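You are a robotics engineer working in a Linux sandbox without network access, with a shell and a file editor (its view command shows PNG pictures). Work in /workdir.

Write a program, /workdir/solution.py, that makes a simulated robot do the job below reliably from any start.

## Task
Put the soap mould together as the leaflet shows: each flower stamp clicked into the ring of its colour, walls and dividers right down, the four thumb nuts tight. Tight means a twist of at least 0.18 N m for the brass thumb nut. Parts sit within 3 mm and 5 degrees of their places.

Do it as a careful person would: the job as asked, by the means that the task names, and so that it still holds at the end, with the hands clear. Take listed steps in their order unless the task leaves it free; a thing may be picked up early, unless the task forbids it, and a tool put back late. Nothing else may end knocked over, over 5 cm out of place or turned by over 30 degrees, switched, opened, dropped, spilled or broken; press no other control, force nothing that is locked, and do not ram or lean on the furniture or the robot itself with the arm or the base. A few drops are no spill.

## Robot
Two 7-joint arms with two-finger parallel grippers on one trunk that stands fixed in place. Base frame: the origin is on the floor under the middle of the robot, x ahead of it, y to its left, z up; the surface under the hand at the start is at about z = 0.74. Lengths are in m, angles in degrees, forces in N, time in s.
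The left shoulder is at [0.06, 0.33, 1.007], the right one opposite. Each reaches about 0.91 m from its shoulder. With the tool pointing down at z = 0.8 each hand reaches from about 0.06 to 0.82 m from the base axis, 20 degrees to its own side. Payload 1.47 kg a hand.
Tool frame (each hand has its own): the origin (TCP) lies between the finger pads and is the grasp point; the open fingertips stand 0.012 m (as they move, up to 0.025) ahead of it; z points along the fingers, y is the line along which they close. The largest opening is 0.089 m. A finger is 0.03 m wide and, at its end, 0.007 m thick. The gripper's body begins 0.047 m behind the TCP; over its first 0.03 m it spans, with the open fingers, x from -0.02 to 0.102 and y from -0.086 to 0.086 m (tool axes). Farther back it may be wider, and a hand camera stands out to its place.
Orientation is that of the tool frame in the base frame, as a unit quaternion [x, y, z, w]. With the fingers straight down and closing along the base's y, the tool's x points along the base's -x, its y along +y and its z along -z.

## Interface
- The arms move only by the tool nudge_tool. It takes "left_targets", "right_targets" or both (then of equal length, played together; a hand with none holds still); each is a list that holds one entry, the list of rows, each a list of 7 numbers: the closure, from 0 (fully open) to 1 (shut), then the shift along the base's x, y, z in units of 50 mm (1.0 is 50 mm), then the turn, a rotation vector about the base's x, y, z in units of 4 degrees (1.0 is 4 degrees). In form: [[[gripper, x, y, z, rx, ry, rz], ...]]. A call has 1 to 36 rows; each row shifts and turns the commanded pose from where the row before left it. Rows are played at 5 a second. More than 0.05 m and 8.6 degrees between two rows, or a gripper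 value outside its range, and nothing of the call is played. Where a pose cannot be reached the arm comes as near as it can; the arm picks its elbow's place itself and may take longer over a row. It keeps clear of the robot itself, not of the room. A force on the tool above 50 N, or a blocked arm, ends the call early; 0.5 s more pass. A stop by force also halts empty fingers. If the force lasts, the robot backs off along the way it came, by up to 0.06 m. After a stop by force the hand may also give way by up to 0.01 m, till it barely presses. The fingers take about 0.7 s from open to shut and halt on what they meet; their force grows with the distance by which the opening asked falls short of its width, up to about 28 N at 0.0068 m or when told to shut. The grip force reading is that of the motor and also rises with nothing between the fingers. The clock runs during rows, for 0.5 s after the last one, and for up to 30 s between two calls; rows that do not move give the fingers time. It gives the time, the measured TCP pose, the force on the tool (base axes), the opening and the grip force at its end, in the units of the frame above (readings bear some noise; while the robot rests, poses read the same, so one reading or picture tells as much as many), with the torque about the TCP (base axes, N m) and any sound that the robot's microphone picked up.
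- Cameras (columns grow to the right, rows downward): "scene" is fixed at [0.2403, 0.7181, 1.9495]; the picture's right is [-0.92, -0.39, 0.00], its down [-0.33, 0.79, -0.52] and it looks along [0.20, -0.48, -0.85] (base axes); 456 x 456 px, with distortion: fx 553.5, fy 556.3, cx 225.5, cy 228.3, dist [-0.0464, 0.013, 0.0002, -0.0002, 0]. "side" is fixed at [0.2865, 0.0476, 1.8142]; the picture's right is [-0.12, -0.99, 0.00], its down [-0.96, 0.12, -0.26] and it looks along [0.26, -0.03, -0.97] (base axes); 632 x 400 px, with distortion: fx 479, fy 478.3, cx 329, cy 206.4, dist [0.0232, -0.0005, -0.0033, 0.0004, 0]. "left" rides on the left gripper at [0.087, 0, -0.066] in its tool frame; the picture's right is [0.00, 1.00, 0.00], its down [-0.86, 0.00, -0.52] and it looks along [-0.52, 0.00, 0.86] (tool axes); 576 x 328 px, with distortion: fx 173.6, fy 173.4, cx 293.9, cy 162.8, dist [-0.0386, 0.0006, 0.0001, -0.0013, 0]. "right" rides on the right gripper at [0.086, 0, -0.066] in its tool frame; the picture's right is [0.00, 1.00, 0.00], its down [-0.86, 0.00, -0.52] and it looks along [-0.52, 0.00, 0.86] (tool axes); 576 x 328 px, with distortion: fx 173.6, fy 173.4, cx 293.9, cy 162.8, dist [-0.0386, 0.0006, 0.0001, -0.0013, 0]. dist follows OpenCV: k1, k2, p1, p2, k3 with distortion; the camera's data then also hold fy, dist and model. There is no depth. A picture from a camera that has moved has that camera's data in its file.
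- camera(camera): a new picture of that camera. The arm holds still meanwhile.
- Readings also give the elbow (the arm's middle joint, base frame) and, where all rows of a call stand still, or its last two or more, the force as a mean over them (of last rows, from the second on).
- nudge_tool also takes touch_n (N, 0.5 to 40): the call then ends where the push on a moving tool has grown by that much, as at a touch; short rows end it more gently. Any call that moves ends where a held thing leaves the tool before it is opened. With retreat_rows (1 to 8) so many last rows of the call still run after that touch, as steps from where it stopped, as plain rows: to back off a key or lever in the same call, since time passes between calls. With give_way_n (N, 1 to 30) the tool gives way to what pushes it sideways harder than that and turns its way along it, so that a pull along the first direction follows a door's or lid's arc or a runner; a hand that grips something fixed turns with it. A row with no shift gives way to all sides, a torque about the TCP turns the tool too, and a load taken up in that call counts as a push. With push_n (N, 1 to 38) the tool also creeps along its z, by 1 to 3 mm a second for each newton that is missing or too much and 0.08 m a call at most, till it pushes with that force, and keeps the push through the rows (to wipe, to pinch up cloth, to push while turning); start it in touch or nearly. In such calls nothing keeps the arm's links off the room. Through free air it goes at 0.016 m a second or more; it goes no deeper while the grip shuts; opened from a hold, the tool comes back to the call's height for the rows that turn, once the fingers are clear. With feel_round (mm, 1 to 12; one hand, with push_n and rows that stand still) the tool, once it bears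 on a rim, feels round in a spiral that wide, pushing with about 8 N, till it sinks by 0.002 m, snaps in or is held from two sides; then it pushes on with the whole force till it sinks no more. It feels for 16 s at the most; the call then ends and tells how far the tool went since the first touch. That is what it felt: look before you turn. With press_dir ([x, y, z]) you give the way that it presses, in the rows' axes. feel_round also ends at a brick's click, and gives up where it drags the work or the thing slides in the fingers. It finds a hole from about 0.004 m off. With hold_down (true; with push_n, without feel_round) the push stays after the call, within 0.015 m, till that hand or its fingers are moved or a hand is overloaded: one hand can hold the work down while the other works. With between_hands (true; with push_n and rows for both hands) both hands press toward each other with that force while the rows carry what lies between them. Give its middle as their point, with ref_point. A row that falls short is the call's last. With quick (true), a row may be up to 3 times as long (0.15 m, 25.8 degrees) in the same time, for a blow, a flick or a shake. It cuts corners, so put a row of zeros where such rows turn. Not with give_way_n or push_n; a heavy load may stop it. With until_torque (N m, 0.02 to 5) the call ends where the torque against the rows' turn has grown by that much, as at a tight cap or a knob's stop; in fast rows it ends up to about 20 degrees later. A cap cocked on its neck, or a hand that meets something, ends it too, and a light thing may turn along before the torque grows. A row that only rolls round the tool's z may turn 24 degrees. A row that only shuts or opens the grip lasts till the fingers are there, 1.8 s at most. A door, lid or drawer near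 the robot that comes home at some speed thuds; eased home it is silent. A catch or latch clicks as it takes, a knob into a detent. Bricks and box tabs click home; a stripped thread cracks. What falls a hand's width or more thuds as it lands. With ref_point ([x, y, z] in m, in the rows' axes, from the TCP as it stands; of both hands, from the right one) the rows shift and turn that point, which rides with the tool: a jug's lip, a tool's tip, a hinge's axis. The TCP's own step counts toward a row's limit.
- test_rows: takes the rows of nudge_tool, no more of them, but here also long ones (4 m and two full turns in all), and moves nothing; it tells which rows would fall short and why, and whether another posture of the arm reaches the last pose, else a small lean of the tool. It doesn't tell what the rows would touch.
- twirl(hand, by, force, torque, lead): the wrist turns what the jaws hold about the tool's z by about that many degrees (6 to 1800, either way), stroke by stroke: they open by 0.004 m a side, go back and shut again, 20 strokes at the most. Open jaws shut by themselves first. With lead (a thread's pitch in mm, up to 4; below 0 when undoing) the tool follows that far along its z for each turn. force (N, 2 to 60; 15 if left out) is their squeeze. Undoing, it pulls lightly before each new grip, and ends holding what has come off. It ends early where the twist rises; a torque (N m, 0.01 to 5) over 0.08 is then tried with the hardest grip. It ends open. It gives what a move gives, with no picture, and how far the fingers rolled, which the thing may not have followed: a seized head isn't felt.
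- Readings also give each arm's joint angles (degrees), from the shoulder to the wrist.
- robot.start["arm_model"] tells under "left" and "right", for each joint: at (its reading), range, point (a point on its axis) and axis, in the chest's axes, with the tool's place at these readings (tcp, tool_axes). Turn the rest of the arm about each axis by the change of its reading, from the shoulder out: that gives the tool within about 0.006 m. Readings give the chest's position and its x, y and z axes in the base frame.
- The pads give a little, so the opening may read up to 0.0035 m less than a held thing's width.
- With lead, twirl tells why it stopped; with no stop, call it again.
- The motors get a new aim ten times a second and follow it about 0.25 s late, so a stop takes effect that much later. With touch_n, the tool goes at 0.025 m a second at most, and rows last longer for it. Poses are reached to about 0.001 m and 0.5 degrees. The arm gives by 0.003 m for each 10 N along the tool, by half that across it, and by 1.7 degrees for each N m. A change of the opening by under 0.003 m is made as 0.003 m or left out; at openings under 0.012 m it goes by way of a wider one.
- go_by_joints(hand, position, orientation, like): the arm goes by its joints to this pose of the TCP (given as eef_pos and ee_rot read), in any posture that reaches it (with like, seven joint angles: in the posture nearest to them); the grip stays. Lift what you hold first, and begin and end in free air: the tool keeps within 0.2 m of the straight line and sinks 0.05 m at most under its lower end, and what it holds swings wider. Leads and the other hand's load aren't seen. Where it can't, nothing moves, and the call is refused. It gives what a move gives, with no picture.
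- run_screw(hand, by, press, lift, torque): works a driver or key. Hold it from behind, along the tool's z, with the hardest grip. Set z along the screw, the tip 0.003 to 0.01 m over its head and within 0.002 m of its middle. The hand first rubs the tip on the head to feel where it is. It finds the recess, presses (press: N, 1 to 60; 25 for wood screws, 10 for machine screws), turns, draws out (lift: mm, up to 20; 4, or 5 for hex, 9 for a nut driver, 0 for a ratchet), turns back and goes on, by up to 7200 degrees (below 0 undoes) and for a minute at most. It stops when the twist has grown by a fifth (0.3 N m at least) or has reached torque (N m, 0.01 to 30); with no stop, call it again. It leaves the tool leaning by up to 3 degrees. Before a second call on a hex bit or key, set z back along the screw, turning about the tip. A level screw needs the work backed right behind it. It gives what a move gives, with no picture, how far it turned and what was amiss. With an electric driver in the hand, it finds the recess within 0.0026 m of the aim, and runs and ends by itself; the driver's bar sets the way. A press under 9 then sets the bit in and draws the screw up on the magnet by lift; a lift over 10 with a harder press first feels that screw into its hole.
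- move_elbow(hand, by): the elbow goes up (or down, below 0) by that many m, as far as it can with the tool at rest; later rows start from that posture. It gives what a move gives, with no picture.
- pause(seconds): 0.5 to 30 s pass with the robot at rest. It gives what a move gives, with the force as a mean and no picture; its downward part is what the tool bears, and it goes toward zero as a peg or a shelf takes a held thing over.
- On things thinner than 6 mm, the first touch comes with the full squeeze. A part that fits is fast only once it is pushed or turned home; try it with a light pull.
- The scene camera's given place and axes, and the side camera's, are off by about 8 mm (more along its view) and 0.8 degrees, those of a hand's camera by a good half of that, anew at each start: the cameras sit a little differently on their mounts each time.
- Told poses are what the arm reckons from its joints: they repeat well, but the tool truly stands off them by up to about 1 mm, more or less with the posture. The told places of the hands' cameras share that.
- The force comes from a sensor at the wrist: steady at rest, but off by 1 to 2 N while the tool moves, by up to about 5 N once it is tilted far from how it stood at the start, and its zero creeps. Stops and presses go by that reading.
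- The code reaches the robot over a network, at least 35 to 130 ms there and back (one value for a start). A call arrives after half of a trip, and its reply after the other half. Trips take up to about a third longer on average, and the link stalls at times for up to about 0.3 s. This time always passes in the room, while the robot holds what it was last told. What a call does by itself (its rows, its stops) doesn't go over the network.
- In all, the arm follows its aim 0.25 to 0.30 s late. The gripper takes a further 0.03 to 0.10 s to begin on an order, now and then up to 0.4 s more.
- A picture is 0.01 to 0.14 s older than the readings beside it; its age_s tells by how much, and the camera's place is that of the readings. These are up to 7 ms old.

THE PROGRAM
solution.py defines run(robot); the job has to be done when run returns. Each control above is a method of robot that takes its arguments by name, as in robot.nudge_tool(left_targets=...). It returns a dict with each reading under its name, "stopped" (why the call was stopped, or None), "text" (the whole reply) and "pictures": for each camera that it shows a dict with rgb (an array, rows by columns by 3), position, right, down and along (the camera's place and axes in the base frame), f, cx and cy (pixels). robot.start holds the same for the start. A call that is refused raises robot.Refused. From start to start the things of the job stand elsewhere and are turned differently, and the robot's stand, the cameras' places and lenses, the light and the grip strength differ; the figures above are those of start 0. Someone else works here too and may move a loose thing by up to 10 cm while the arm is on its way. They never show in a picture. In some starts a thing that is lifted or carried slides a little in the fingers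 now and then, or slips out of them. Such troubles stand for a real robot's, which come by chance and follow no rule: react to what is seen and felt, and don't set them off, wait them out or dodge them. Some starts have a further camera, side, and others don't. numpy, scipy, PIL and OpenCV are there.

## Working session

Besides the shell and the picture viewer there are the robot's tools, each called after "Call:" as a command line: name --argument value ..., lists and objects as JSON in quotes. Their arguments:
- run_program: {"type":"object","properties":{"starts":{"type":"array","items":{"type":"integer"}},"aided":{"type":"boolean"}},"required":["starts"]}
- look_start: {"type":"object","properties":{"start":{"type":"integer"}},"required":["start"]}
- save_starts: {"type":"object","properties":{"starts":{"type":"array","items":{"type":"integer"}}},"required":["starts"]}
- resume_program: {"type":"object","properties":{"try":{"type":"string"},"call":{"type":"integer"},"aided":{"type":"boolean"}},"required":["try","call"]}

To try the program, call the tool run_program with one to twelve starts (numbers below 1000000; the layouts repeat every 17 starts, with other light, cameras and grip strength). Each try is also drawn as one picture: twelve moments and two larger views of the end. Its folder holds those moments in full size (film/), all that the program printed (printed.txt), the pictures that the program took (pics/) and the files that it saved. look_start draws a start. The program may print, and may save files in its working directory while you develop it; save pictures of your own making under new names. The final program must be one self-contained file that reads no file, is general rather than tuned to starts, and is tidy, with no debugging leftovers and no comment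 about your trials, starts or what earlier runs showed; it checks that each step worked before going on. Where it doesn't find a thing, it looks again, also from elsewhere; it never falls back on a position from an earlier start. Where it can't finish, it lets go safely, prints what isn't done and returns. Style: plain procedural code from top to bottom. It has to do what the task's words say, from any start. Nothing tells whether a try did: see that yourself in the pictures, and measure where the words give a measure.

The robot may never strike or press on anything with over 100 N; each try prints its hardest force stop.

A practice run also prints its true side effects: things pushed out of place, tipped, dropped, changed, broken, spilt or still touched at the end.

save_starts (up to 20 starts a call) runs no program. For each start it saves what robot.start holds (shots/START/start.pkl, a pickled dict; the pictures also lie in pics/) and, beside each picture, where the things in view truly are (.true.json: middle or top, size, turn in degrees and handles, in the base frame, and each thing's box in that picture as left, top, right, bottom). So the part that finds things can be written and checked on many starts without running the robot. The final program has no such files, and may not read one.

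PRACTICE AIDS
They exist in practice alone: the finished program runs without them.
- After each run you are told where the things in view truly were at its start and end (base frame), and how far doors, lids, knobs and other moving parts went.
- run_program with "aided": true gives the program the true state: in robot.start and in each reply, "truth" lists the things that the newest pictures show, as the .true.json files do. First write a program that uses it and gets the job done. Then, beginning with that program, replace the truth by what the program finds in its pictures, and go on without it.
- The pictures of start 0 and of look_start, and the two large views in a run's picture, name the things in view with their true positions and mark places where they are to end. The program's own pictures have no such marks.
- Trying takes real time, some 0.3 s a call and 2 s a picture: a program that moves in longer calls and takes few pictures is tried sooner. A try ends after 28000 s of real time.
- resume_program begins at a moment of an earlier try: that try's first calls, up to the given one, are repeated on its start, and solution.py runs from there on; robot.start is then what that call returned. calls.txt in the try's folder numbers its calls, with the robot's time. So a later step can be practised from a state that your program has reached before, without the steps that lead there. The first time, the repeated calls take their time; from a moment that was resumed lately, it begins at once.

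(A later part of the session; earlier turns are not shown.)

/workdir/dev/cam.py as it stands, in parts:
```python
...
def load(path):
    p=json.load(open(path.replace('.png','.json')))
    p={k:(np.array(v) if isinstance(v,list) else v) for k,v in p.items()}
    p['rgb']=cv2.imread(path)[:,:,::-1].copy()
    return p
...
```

View /workdir/dev/v.png

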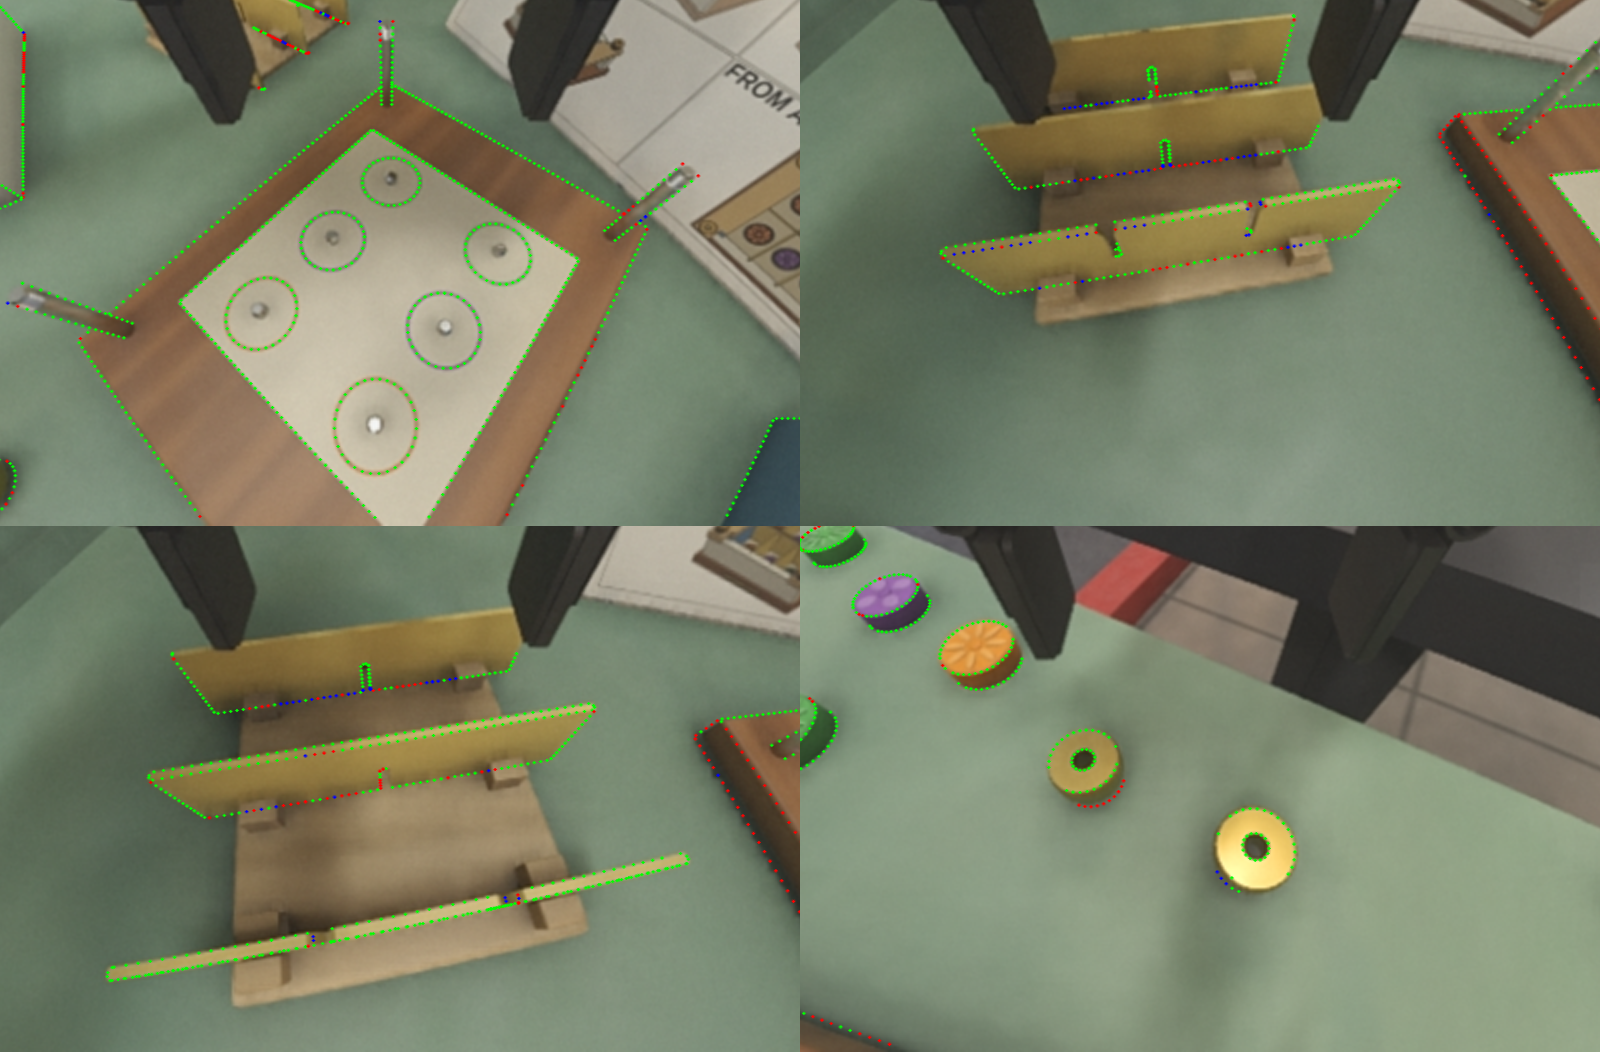

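```bash
cd /workdir && mkdir -p src && cat > src/00_head.py <<'E'
"""Assembles the soap mould: stamps, side walls, end walls, dividers, clamp bars, thumb nuts.

Things are found by their colour in the hands' pictures and then measured by fitting their edges.
Poses are 4 x 4 matrices in the base frame; lengths are in m and angles in degrees.
"""
import cv2
import numpy as np
from numpy.linalg import inv, norm
from scipy.spatial import cKDTree
from scipy.spatial.transform import Rotation

TABLE = 0.74
SHOULDER = {"left": np.array([0.06, 0.33, 1.007]), "right": np.array([0.06, -0.33, 1.007])}
SIDE = {"left": 1, "right": -1}
OTHER = {"left": "right", "right": "left"}
WIDEST = 0.089

state = {}


class Trouble(Exception):
    """A step did not work."""


# ---------------------------------------------------------------- poses

def pose(x=0.0, y=0.0, z=0.0, yaw=0.0):
    c, s = np.cos(np.radians(yaw)), np.sin(np.radians(yaw))
    return np.array([[c, -s, 0, x], [s, c, 0, y], [0, 0, 1, z], [0, 0, 0, 1.0]])


def twist(v):
    """The pose of a shift and a rotation vector (radians)."""
    T = np.eye(4)
    T[:3, :3] = Rotation.from_rotvec(v[3:]).as_matrix()
    T[:3, 3] = v[:3]
    return T


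def untwist(T):
    return np.r_[T[:3, 3], Rotation.from_matrix(T[:3, :3]).as_rotvec()]


def apply(T, points):
    return np.asarray(points) @ T[:3, :3].T + T[:3, 3]


def wrap(angle):
    return (angle + 180) % 360 - 180


def yaw_of(T):
    return np.degrees(np.arctan2(-T[0, 1], T[1, 1]))


def raised(T, by):
    return pose(z=by) @ T


def at_height(T, z):
    return raised(T, z - T[2, 3])


def tool_pose(x, y, z, yaw, lean=0.0):
    """The tool pointing down with its camera looking along yaw; lean tips the fingers that way."""
    return pose(x, y, z, yaw) @ twist([0, 0, 0, 0, np.pi - np.radians(lean), 0])


E
cat > src/40_motion.py <<'E'
# ---------------------------------------------------------------- moving the arms

def call(name, **arguments):
    reply = getattr(state["robot"], name)(**arguments)
    if "left_eef_pos" in reply:
        state["reading"] = reply
    return reply


def read(hand, name):
    return np.array(state["reading"][f"{hand}_{name}"], float)


def tool(hand):
    T = np.eye(4)
    T[:3, :3] = Rotation.from_quat(read(hand, "ee_rot")).as_matrix()
    T[:3, 3] = read(hand, "eef_pos")
    return T


def bearing(hand, T):
    """The direction from the shoulder to the wrist with the tool at T."""
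    x, y, _ = apply(T, [0, 0, -0.247]) - SHOULDER[hand]
    return np.degrees(np.arctan2(y, x))


def route(hand, start, goal, step):
    """Poses from start to goal; the wrist turns the way that keeps its last joint off its ends."""
    wound = 180 + SIDE[hand] * read(hand, "joint angles")[6]
    first = bearing(hand, start) + wound
    first += wrap(yaw_of(start) - first)
    last = first + wrap(yaw_of(goal) - first)
    if not -WRIST_SPARE < last - bearing(hand, goal) < 360 + WRIST_SPARE:
        last = bearing(hand, goal) + (last - bearing(hand, goal)) % 360
    leans = [untwist(inv(tool_pose(*T[:3, 3], yaw_of(T))) @ T) for T in (start, goal)]
    shift = goal[:3, 3] - start[:3, 3]
    turn = np.hypot(last - first, np.degrees(norm(leans[1] - leans[0])))
    count = int(max(1, np.ceil(norm(shift) / step), np.ceil(turn / 8)))
    return [tool_pose(*(start[:3, 3] + k * shift), first + k * (last - first))
            @ twist(leans[0] + k * (leans[1] - leans[0])) for k in np.arange(1, count + 1) / count]


def play(hand, poses, **options):
    """Sends the tool through these poses; a stop ends the run."""
    for i in range(0, len(poses), 36):
        rows = []
        for T in poses[i:i + 36]:
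            aim = state["aim"][hand]
            turn = Rotation.from_matrix(T[:3, :3] @ aim[:3, :3].T).as_rotvec(degrees=True)
            rows.append([float(v) for v in (state["closure"][hand], *(T - aim)[:3, 3] / 0.05, *turn / 4)])
            state["aim"][hand] = T
        reply = call("nudge_tool", **{f"{hand}_targets": [rows]}, **options)
        if reply["stopped"] or "out of reach" in reply["text"] or "push_n" in options:
            state["aim"][hand] = tool(hand)
            break
    return reply


def move(hand, goal, step=0.04):
    """A move through free air."""
    reply = play(hand, route(hand, state["aim"][hand], goal, step) + [goal])
    if reply["stopped"] or norm((tool(hand) - goal)[:3, 3]) > 0.005:
        raise Trouble(f"the {hand} arm did not get to its place ({reply['stopped']})")


def set_posture(hand, goal):
    """Goes to goal by the joints, with the elbow up."""
    wound = (yaw_of(goal) - bearing(hand, goal)) % 360
    like = [-SIDE[hand] * bearing(hand, goal), 0, 0, 110, 0, 70, SIDE[hand] * (wound - 180)]
    call("go_by_joints", hand=hand, position=goal[:3, 3].tolist(), like=[float(q) for q in like],
         orientation=Rotation.from_matrix(goal[:3, :3]).as_quat().tolist())
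    state["aim"][hand] = goal


E
cat > dev/t_survey.py <<'E'
import pickle
WRIST_SPARE=-6
def run(robot):
    state.update(robot=robot,reading=robot.start)
    state['aim']={h:tool(h) for h in SIDE}; state['closure']={h:0. for h in SIDE}
    out=[]
    for h,s in SIDE.items():
        set_posture(h,tool_pose(.42,.38*s,1.02,35*s))
    for h,s in SIDE.items():
        for i,(x,y,z,yaw) in enumerate(((.42,.38,1.02,35),(.58,.30,1.02,90),(.66,.36,1.0,180),(.60,.10,1.0,200),(.56,.15,1.02,280))):
            if i: move(h,tool_pose(x,y*s,z,yaw*s))
            out.append((h,robot.camera(camera=h)['pictures'][h]))
        move(h,tool_pose(.40,.42*s,1.05,270*s))
    pickle.dump((out,robot.start.get('truth')),open('survey.pkl','wb'))
E
cat src/00_head.py src/40_motion.py dev/t_survey.py > solution.py
```

```text
(no output)
```

Call:
run_program --starts '[17,18,19,20,21,22,23,24,25]' --aided true

```text
start 17: the program ran to its end; ended at 31 s after 22 calls; force stops 0; side effects: none; picture: runs/008_start17/film.png
truly, at the start (base frame, m): soap mould board middle [0.649, 0.034, 0.783], turned -1.0 degrees; long side wall middle [0.445, 0.236, 0.762], turned -87.0 degrees; blue end wall middle [0.702, -0.185, 0.762], turned 5.0 degrees; wooden clamp bar middle [0.755, -0.262, 0.746], turned -82.0 degrees; long side wall middle [0.553, 0.318, 0.762], turned -78.0 degrees; blue end wall middle [0.73, -0.14, 0.762], turned 9.0 degrees; wooden clamp bar middle [0.705, -0.359, 0.746], turned -83.0 degrees; long divider with two notches middle [0.662, 0.31, 0.77], turned -81.0 degrees; cross divider with one notch middle [0.72, 0.319, 0.77], turned -81.0 degrees; cross divider with one notch middle [0.777, 0.328, 0.77], turned -81.0 degrees; orange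 flower stamp middle [0.461, -0.087, 0.747], turned 115.0 degrees; orange flower stamp middle [0.615, -0.238, 0.747], turned -93.0 degrees; purple flower stamp middle [0.458, -0.215, 0.747], turned -57.0 degrees; purple flower stamp middle [0.604, -0.141, 0.747], turned -11.0 degrees; green flower stamp middle [0.451, -0.303, 0.747], turned -80.0 degrees; green flower stamp middle [0.537, -0.216, 0.747], turned -100.0 degrees
truly, at the end (base frame, m): soap mould board middle [0.649, 0.034, 0.783], turned -1.0 degrees; long side wall middle [0.445, 0.236, 0.762], turned -87.0 degrees; blue end wall middle [0.702, -0.185, 0.762], turned 5.0 degrees; wooden clamp bar middle [0.755, -0.262, 0.746], turned -82.0 degrees; long side wall middle [0.553, 0.318, 0.762], turned -78.0 degrees; blue end wall middle [0.73, -0.14, 0.762], turned 9.0 degrees; wooden clamp bar middle [0.705, -0.359, 0.746], turned -83.0 degrees; long divider with two notches middle [0.662, 0.31, 0.77], turned -81.0 degrees; cross divider with one notch middle [0.72, 0.319, 0.77], turned -81.0 degrees; cross divider with one notch middle [0.777, 0.328, 0.77], turned -81.0 degrees; orange flower stamp middle [0.461, -0.087, 0.747], turned 115.0 degrees; orange flower stamp middle [0.615, -0.238, 0.747], turned -93.0 degrees; purple flower stamp middle [0.458, -0.215, 0.747], turned -57.0 degrees; purple flower stamp middle [0.604, -0.141, 0.747], turned -11.0 degrees; green flower stamp middle [0.451, -0.303, 0.747], turned -80.0 degrees; green flower stamp middle [0.537, -0.216, 0.747], turned -100.0 degrees

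start 18: the program ran to its end; ended at 32 s after 22 calls; force stops 0; side effects: none; picture: runs/008_start18/film.png
truly, at the start (base frame, m): soap mould board middle [0.588, 0.071, 0.783], turned -83.0 degrees; long side wall middle [0.349, 0.343, 0.762], turned -99.0 degrees; blue end wall middle [0.586, -0.117, 0.762], turned 16.0 degrees; wooden clamp bar middle [0.638, -0.323, 0.746], turned -81.0 degrees; long side wall middle [0.435, 0.364, 0.762], turned -73.0 degrees; blue end wall middle [0.588, -0.228, 0.762], turned 26.0 degrees; wooden clamp bar middle [0.716, -0.429, 0.746], turned 95.0 degrees; long divider with two notches middle [0.571, 0.346, 0.77], turned -107.0 degrees; cross divider with one notch middle [0.626, 0.329, 0.77], turned -107.0 degrees; cross divider with one notch middle [0.682, 0.312, 0.77], turned -107.0 degrees; orange flower stamp middle [0.377, -0.105, 0.747], turned -85.0 degrees; orange flower stamp middle [0.463, -0.266, 0.747], turned -76.0 degrees; purple flower stamp middle [0.375, -0.194, 0.747], turned -100.0 degrees; purple flower stamp middle [0.459, -0.112, 0.747], turned -39.0 degrees; green flower stamp middle [0.377, -0.351, 0.747], turned 103.0 degrees; green flower stamp middle [0.444, -0.178, 0.747], turned -117.0 degrees
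truly, at the end (base frame, m): soap mould board middle [0.588, 0.071, 0.783], turned -83.0 degrees; long side wall middle [0.349, 0.343, 0.762], turned -99.0 degrees; blue end wall middle [0.586, -0.117, 0.762], turned 16.0 degrees; wooden clamp bar middle [0.638, -0.323, 0.746], turned -81.0 degrees; long side wall middle [0.435, 0.364, 0.762], turned -73.0 degrees; blue end wall middle [0.588, -0.228, 0.762], turned 26.0 degrees; wooden clamp bar middle [0.716, -0.429, 0.746], turned 95.0 degrees; long divider with two notches middle [0.571, 0.346, 0.77], turned -107.0 degrees; cross divider with one notch middle [0.626, 0.329, 0.77], turned -107.0 degrees; cross divider with one notch middle [0.682, 0.312, 0.77], turned -107.0 degrees; orange flower stamp middle [0.377, -0.105, 0.747], turned -85.0 degrees; orange flower stamp middle [0.463, -0.266, 0.747], turned -76.0 degrees; purple flower stamp middle [0.375, -0.194, 0.747], turned -100.0 degrees; purple flower stamp middle [0.459, -0.112, 0.747], turned -39.0 degrees; green flower stamp middle [0.377, -0.351, 0.747], turned 103.0 degrees; green flower stamp middle [0.444, -0.178, 0.747], turned -117.0 degrees

start 19: the program ran to its end; ended at 32 s after 22 calls; force stops 0; side effects: none; picture: runs/008_start19/film.png
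truly, at the start (base frame, m): soap mould board middle [0.608, 0.022, 0.783], turned -97.0 degrees; long side wall middle [0.357, 0.264, 0.762], turned -90.0 degrees; blue end wall middle [0.586, -0.149, 0.762], turned 6.0 degrees; wooden clamp bar middle [0.513, -0.396, 0.746], turned -65.0 degrees; long side wall middle [0.407, 0.27, 0.762], turned -92.0 degrees; blue end wall middle [0.603, -0.271, 0.762], turned 158.0 degrees; wooden clamp bar middle [0.601, -0.551, 0.746], turned -118.0 degrees; long divider with two notches middle [0.568, 0.303, 0.77], turned -114.0 degrees; cross divider with one notch middle [0.621, 0.279, 0.77], turned -114.0 degrees; cross divider with one notch middle [0.674, 0.255, 0.77], turned -114.0 degrees; orange flower stamp middle [0.297, -0.128, 0.747], turned 150.0 degrees; orange flower stamp middle [0.35, -0.363, 0.747], turned -66.0 degrees; purple flower stamp middle [0.394, -0.138, 0.747], turned -67.0 degrees; purple flower stamp middle [0.482, -0.28, 0.747], turned -82.0 degrees; green flower stamp middle [0.288, -0.312, 0.747], turned 56.0 degrees; green flower stamp middle [0.391, -0.209, 0.747], turned -106.0 degrees
truly, at the end (base frame, m): soap mould board middle [0.608, 0.022, 0.783], turned -97.0 degrees; long side wall middle [0.357, 0.264, 0.762], turned -90.0 degrees; blue end wall middle [0.586, -0.149, 0.762], turned 6.0 degrees; wooden clamp bar middle [0.513, -0.396, 0.746], turned -65.0 degrees; long side wall middle [0.407, 0.27, 0.762], turned -92.0 degrees; blue end wall middle [0.603, -0.271, 0.762], turned 158.0 degrees; wooden clamp bar middle [0.601, -0.551, 0.746], turned -118.0 degrees; long divider with two notches middle [0.568, 0.303, 0.77], turned -114.0 degrees; cross divider with one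 notch middle [0.621, 0.279, 0.77], turned -114.0 degrees; cross divider with one notch middle [0.674, 0.255, 0.77], turned -114.0 degrees; orange flower stamp middle [0.297, -0.128, 0.747], turned 150.0 degrees; orange flower stamp middle [0.35, -0.363, 0.747], turned -66.0 degrees; purple flower stamp middle [0.394, -0.138, 0.747], turned -67.0 degrees; purple flower stamp middle [0.482, -0.28, 0.747], turned -82.0 degrees; green flower stamp middle [0.288, -0.312, 0.747], turned 56.0 degrees; green flower stamp middle [0.391, -0.209, 0.747], turned -106.0 degrees

start 20: the program ran to its end; ended at 30 s after 22 calls; force stops 0; side effects: none; picture: runs/008_start20/film.png
truly, at the start (base frame, m): soap mould board middle [0.692, -0.034, 0.783], turned 81.0 degrees; long side wall middle [0.497, 0.208, 0.762], turned -101.0 degrees; blue end wall middle [0.701, -0.24, 0.762], turned 162.0 degrees; wooden clamp bar middle [0.581, -0.555, 0.746], turned -104.0 degrees; long side wall middle [0.583, 0.265, 0.762], turned -104.0 degrees; blue end wall middle [0.655, -0.359, 0.762], turned 45.0 degrees; wooden clamp bar middle [0.671, -0.464, 0.746], turned -94.0 degrees; long divider with two notches middle [0.677, 0.215, 0.77], turned -75.0 degrees; cross divider with one notch middle [0.733, 0.23, 0.77], turned -75.0 degrees; cross divider with one notch middle [0.79, 0.244, 0.77], turned -75.0 degrees; orange flower stamp middle [0.494, -0.15, 0.747], turned -119.0 degrees; orange flower stamp middle [0.557, -0.346, 0.747], turned -112.0 degrees; purple flower stamp middle [0.461, -0.323, 0.747], turned 163.0 degrees; purple flower stamp middle [0.578, -0.212, 0.747], turned -53.0 degrees; green flower stamp middle [0.462, -0.385,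 0.747], turned -97.0 degrees; green flower stamp middle [0.507, -0.215, 0.747], turned 3.0 degrees
truly, at the end (base frame, m): soap mould board middle [0.692, -0.034, 0.783], turned 81.0 degrees; long side wall middle [0.497, 0.208, 0.762], turned -101.0 degrees; blue end wall middle [0.701, -0.24, 0.762], turned 162.0 degrees; wooden clamp bar middle [0.581, -0.555, 0.746], turned -104.0 degrees; long side wall middle [0.583, 0.265, 0.762], turned -104.0 degrees; blue end wall middle [0.655, -0.359, 0.762], turned 45.0 degrees; wooden clamp bar middle [0.671, -0.464, 0.746], turned -94.0 degrees; long divider with two notches middle [0.677, 0.215, 0.77], turned -75.0 degrees; cross divider with one notch middle [0.733, 0.23, 0.77], turned -75.0 degrees; cross divider with one notch middle [0.79, 0.244, 0.77], turned -75.0 degrees; orange flower stamp middle [0.494, -0.15, 0.747], turned -119.0 degrees; orange flower stamp middle [0.557, -0.346, 0.747], turned -112.0 degrees; purple flower stamp middle [0.461, -0.323, 0.747], turned 163.0 degrees; purple flower stamp middle [0.578, -0.212, 0.747], turned -53.0 degrees; green flower stamp middle [0.462, -0.385, 0.747], turned -97.0 degrees; green flower stamp middle [0.507, -0.215, 0.747], turned 3.0 degrees

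start 21: the program ran to its end; ended at 32 s after 22 calls; force stops 0; side effects: none; picture: runs/008_start21/film.png
truly, at the start (base frame, m): soap mould board middle [0.541, 0.115, 0.783], turned -82.0 degrees; long side wall middle [0.317, 0.367, 0.762], turned -84.0 degrees; blue end wall middle [0.582, -0.064, 0.762], turned 6.0 degrees; wooden clamp bar middle [0.565, -0.195, 0.746], turned -94.0 degrees; long side wall middle [0.386, 0.415, 0.762], turned 101.0 degrees; blue end wall middle [0.539, -0.124, 0.762], turned 0.0 degrees; wooden clamp bar middle [0.595, -0.306, 0.746], turned 79.0 degrees; long divider with two notches middle [0.5, 0.415, 0.77], turned -82.0 degrees; cross divider with one notch middle [0.558, 0.423, 0.77], turned -82.0 degrees; cross divider with one notch middle [0.615, 0.431, 0.77], turned -82.0 degrees; orange flower stamp middle [0.356, -0.068, 0.747], turned 82.0 degrees; orange flower stamp middle [0.409, -0.186, 0.747], turned -90.0 degrees; purple flower stamp middle [0.33, -0.138, 0.747], turned -87.0 degrees; purple flower stamp middle [0.366, 0.01, 0.747], turned 162.0 degrees; green flower stamp middle [0.411, -0.243, 0.747], turned -21.0 degrees; green flower stamp middle [0.396, -0.121, 0.747], turned -96.0 degrees
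truly, at the end (base frame, m): soap mould board middle [0.541, 0.115, 0.783], turned -82.0 degrees; long side wall middle [0.317, 0.367, 0.762], turned -84.0 degrees; blue end wall middle [0.582, -0.064, 0.762], turned 6.0 degrees; wooden clamp bar middle [0.565, -0.195, 0.746], turned -94.0 degrees; long side wall middle [0.386, 0.415, 0.762], turned 101.0 degrees; blue end wall middle [0.539, -0.124, 0.762], turned 0.0 degrees; wooden clamp bar middle [0.595, -0.306, 0.746], turned 79.0 degrees; long divider with two notches middle [0.5, 0.415, 0.77], turned -82.0 degrees; cross divider with one notch middle [0.558, 0.423, 0.77], turned -82.0 degrees; cross divider with one notch middle [0.615, 0.431, 0.77], turned -82.0 degrees; orange flower stamp middle [0.356, -0.068, 0.747], turned 82.0 degrees; orange flower stamp middle [0.409, -0.186, 0.747], turned -90.0 degrees; purple flower stamp middle [0.33, -0.138, 0.747], turned -87.0 degrees; purple flower stamp middle [0.366, 0.01, 0.747], turned 162.0 degrees; green flower stamp middle [0.411, -0.243, 0.747], turned -21.0 degrees; green flower stamp middle [0.396, -0.121, 0.747], turned -96.0 degrees

start 22: the program ran to its end; ended at 37 s after 22 calls; force stops 0; side effects: none; picture: runs/008_start22/film.png
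truly, at the start (base frame, m): soap mould board middle [0.695, 0.2, 0.783], turned -91.0 degrees; long side wall middle [0.429, 0.435, 0.762], turned -81.0 degrees; blue end wall middle [0.72, 0.009, 0.762], turned -7.0 degrees; wooden clamp bar middle [0.855, -0.117, 0.746], turned -89.0 degrees; long side wall middle [0.482, 0.526, 0.762], turned -88.0 degrees; blue end wall middle [0.705, -0.042, 0.762], turned 6.0 degrees; wooden clamp bar middle [0.668, -0.321, 0.746], turned -84.0 degrees; long divider with two notches middle [0.605, 0.436, 0.77], turned -63.0 degrees; cross divider with one notch middle [0.657, 0.463, 0.77], turned -63.0 degrees; cross divider with one notch middle [0.708, 0.489, 0.77], turned -63.0 degrees; orange flower stamp middle [0.469, 0.013, 0.747], turned -73.0 degrees; orange flower stamp middle [0.667, -0.127, 0.747], turned -114.0 degrees; purple flower stamp middle [0.493, -0.059, 0.747], turned -112.0 degrees; purple flower stamp middle [0.521, 0.07, 0.747], turned -157.0 degrees; green flower stamp middle [0.475, -0.216, 0.747], turned -30.0 degrees; green flower stamp middle [0.593, -0.016, 0.747], turned -83.0 degrees
truly, at the end (base frame, m): soap mould board middle [0.695, 0.2, 0.783], turned -91.0 degrees; long side wall middle [0.429, 0.435, 0.762], turned -81.0 degrees; blue end wall middle [0.72, 0.009, 0.762], turned -7.0 degrees; wooden clamp bar middle [0.855, -0.117, 0.746], turned -89.0 degrees; long side wall middle [0.482, 0.526, 0.762], turned -88.0 degrees; blue end wall middle [0.705, -0.042, 0.762], turned 6.0 degrees; wooden clamp bar middle [0.668, -0.321, 0.746], turned -84.0 degrees; long divider with two notches middle [0.605, 0.436, 0.77], turned -63.0 degrees; cross divider with one notch middle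 [0.657, 0.463, 0.77], turned -63.0 degrees; cross divider with one notch middle [0.708, 0.489, 0.77], turned -63.0 degrees; orange flower stamp middle [0.469, 0.013, 0.747], turned -73.0 degrees; orange flower stamp middle [0.667, -0.127, 0.747], turned -114.0 degrees; purple flower stamp middle [0.493, -0.059, 0.747], turned -112.0 degrees; purple flower stamp middle [0.521, 0.07, 0.747], turned -157.0 degrees; green flower stamp middle [0.475, -0.216, 0.747], turned -30.0 degrees; green flower stamp middle [0.593, -0.016, 0.747], turned -83.0 degrees

start 23: the program ran to its end; ended at 31 s after 22 calls; force stops 0; side effects: none; picture: runs/008_start23/film.png
truly, at the start (base frame, m): soap mould board middle [0.704, 0.015, 0.783], turned -88.0 degrees; long side wall middle [0.45, 0.308, 0.762], turned -71.0 degrees; blue end wall middle [0.723, -0.168, 0.762], turned 9.0 degrees; wooden clamp bar middle [0.784, -0.283, 0.746], turned 99.0 degrees; long side wall middle [0.53, 0.317, 0.762], turned -84.0 degrees; blue end wall middle [0.699, -0.216, 0.762], turned 3.0 degrees; wooden clamp bar middle [0.81, -0.38, 0.746], turned -95.0 degrees; long divider with two notches middle [0.631, 0.281, 0.77], turned -100.0 degrees; cross divider with one notch middle [0.688, 0.27, 0.77], turned -100.0 degrees; cross divider with one notch middle [0.745, 0.26, 0.77], turned -100.0 degrees; orange flower stamp middle [0.498, -0.057, 0.747], turned -120.0 degrees; orange flower stamp middle [0.599, -0.363, 0.747], turned 31.0 degrees; purple flower stamp middle [0.499, -0.208, 0.747], turned -73.0 degrees; purple flower stamp middle [0.561, -0.185, 0.747], turned -49.0 degrees; green flower stamp middle [0.522, -0.377, 0.747], turned -94.0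 degrees; green flower stamp middle [0.557, -0.285, 0.747], turned -75.0 degrees
truly, at the end (base frame, m): soap mould board middle [0.704, 0.015, 0.783], turned -88.0 degrees; long side wall middle [0.45, 0.308, 0.762], turned -71.0 degrees; blue end wall middle [0.723, -0.168, 0.762], turned 9.0 degrees; wooden clamp bar middle [0.784, -0.283, 0.746], turned 99.0 degrees; long side wall middle [0.53, 0.317, 0.762], turned -84.0 degrees; blue end wall middle [0.699, -0.216, 0.762], turned 3.0 degrees; wooden clamp bar middle [0.81, -0.38, 0.746], turned -95.0 degrees; long divider with two notches middle [0.631, 0.281, 0.77], turned -100.0 degrees; cross divider with one notch middle [0.688, 0.27, 0.77], turned -100.0 degrees; cross divider with one notch middle [0.745, 0.26, 0.77], turned -100.0 degrees; orange flower stamp middle [0.498, -0.057, 0.747], turned -120.0 degrees; orange flower stamp middle [0.599, -0.363, 0.747], turned 31.0 degrees; purple flower stamp middle [0.499, -0.208, 0.747], turned -73.0 degrees; purple flower stamp middle [0.561, -0.185, 0.747], turned -49.0 degrees; green flower stamp middle [0.522, -0.377, 0.747], turned -94.0 degrees; green flower stamp middle [0.557, -0.285, 0.747], turned -75.0 degrees

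start 24: the program ran to its end; ended at 32 s after 22 calls; force stops 0; side effects: none; picture: runs/008_start24/film.png
truly, at the start (base frame, m): soap mould board middle [0.709, 0.049, 0.783], turned -94.0 degrees; long side wall middle [0.495, 0.4, 0.762], turned -98.0 degrees; blue end wall middle [0.73, -0.133, 0.762], turned 7.0 degrees; wooden clamp bar middle [0.699, -0.272, 0.746], turned -78.0 degrees; long side wall middle [0.556, 0.31, 0.762], turned -87.0 degrees; blue end wall middle [0.807, -0.2, 0.762], turned 6.0 degrees; wooden clamp bar middle [0.715, -0.424, 0.746], turned -74.0 degrees; long divider with two notches middle [0.661, 0.297, 0.77], turned -83.0 degrees; cross divider with one notch middle [0.719, 0.304, 0.77], turned -83.0 degrees; cross divider with one notch middle [0.776, 0.31, 0.77], turned -83.0 degrees; orange flower stamp middle [0.515, -0.033, 0.747], turned -120.0 degrees; orange flower stamp middle [0.525, -0.345, 0.747], turned 53.0 degrees; purple flower stamp middle [0.516, -0.099, 0.747], turned -83.0 degrees; purple flower stamp middle [0.597, -0.131, 0.747], turned -132.0 degrees; green flower stamp middle [0.484, -0.215, 0.747], turned -113.0 degrees; green flower stamp middle [0.557, -0.201, 0.747], turned -77.0 degrees
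truly, at the end (base frame, m): soap mould board middle [0.709, 0.049, 0.783], turned -94.0 degrees; long side wall middle [0.495, 0.4, 0.762], turned -98.0 degrees; blue end wall middle [0.73, -0.133, 0.762], turned 7.0 degrees; wooden clamp bar middle [0.699, -0.272, 0.746], turned -78.0 degrees; long side wall middle [0.556, 0.31, 0.762], turned -87.0 degrees; blue end wall middle [0.807, -0.2, 0.762], turned 6.0 degrees; wooden clamp bar middle [0.715, -0.424, 0.746], turned -74.0 degrees; long divider with two notches middle [0.661, 0.297, 0.77], turned -83.0 degrees; cross divider with one notch middle [0.719, 0.304, 0.77], turned -83.0 degrees; cross divider with one notch middle [0.776, 0.31, 0.77], turned -83.0 degrees; orange flower stamp middle [0.515, -0.033, 0.747], turned -120.0 degrees; orange flower stamp middle [0.525, -0.345, 0.747], turned 53.0 degrees; purple flower stamp middle [0.516, -0.099, 0.747], turned -83.0 degrees; purple flower stamp middle [0.597, -0.131, 0.747], turned -132.0 degrees; green flower stamp middle [0.484, -0.215, 0.747], turned -113.0 degrees; green flower stamp middle [0.557, -0.201, 0.747], turned -77.0 degrees

start 25: the program ran to its end; ended at 32 s after 22 calls; force stops 0; side effects: none; picture: runs/008_start25/film.png
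truly, at the start (base frame, m): soap mould board middle [0.679, 0.062, 0.783], turned -175.0 degrees; long side wall middle [0.48, 0.306, 0.762], turned -83.0 degrees; blue end wall middle [0.721, -0.106, 0.762], turned -8.0 degrees; wooden clamp bar middle [0.767, -0.244, 0.746], turned -89.0 degrees; long side wall middle [0.541, 0.406, 0.762], turned 92.0 degrees; blue end wall middle [0.789, -0.17, 0.762], turned 15.0 degrees; wooden clamp bar middle [0.843, -0.354, 0.746], turned -102.0 degrees; long divider with two notches middle [0.646, 0.273, 0.77], turned -77.0 degrees; cross divider with one notch middle [0.703, 0.286, 0.77], turned -77.0 degrees; cross divider with one notch middle [0.759, 0.298, 0.77], turned -77.0 degrees; orange flower stamp middle [0.474, -0.16, 0.747], turned -11.0 degrees; orange flower stamp middle [0.566, -0.371, 0.747], turned 130.0 degrees; purple flower stamp middle [0.479, -0.27, 0.747], turned -151.0 degrees; purple flower stamp middle [0.502, -0.052, 0.747], turned -121.0 degrees; green flower stamp middle [0.497, -0.342, 0.747], turned 19.0 degrees; green flower stamp middle [0.551, -0.246, 0.747], turned 119.0 degrees
truly, at the end (base frame, m): soap mould board middle [0.679, 0.062, 0.783], turned -175.0 degrees; long side wall middle [0.48, 0.306, 0.762], turned -83.0 degrees; blue end wall middle [0.721, -0.106, 0.762], turned -8.0 degrees; wooden clamp bar middle [0.767, -0.244, 0.746], turned -89.0 degrees; long side wall middle [0.541, 0.406, 0.762], turned 92.0 degrees; blue end wall middle [0.789, -0.17, 0.762], turned 15.0 degrees; wooden clamp bar middle [0.843, -0.354, 0.746], turned -102.0 degrees; long divider with two notches middle [0.646, 0.273, 0.77], turned -77.0 degrees; cross divider with one notch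 middle [0.703, 0.286, 0.77], turned -77.0 degrees; cross divider with one notch middle [0.759, 0.298, 0.77], turned -77.0 degrees; orange flower stamp middle [0.474, -0.16, 0.747], turned -11.0 degrees; orange flower stamp middle [0.566, -0.371, 0.747], turned 130.0 degrees; purple flower stamp middle [0.479, -0.27, 0.747], turned -151.0 degrees; purple flower stamp middle [0.502, -0.052, 0.747], turned -121.0 degrees; green flower stamp middle [0.497, -0.342, 0.747], turned 19.0 degrees; green flower stamp middle [0.551, -0.246, 0.747], turned 119.0 degrees
```

```bash
cd /workdir/dev && python3 - <<'E'
import pickle,cv2,numpy as np
S,_=pickle.load(open('../runs/008_start22/survey.pkl','rb'))
ims=[p['rgb'][::-1,::-1,::-1] for h,p in S[:4]+S[5:]]
cv2.imwrite('v.png',np.vstack([np.hstack(ims[i:i+3]) for i in (0,3,6)]))
E
```

```text
(no output)
```

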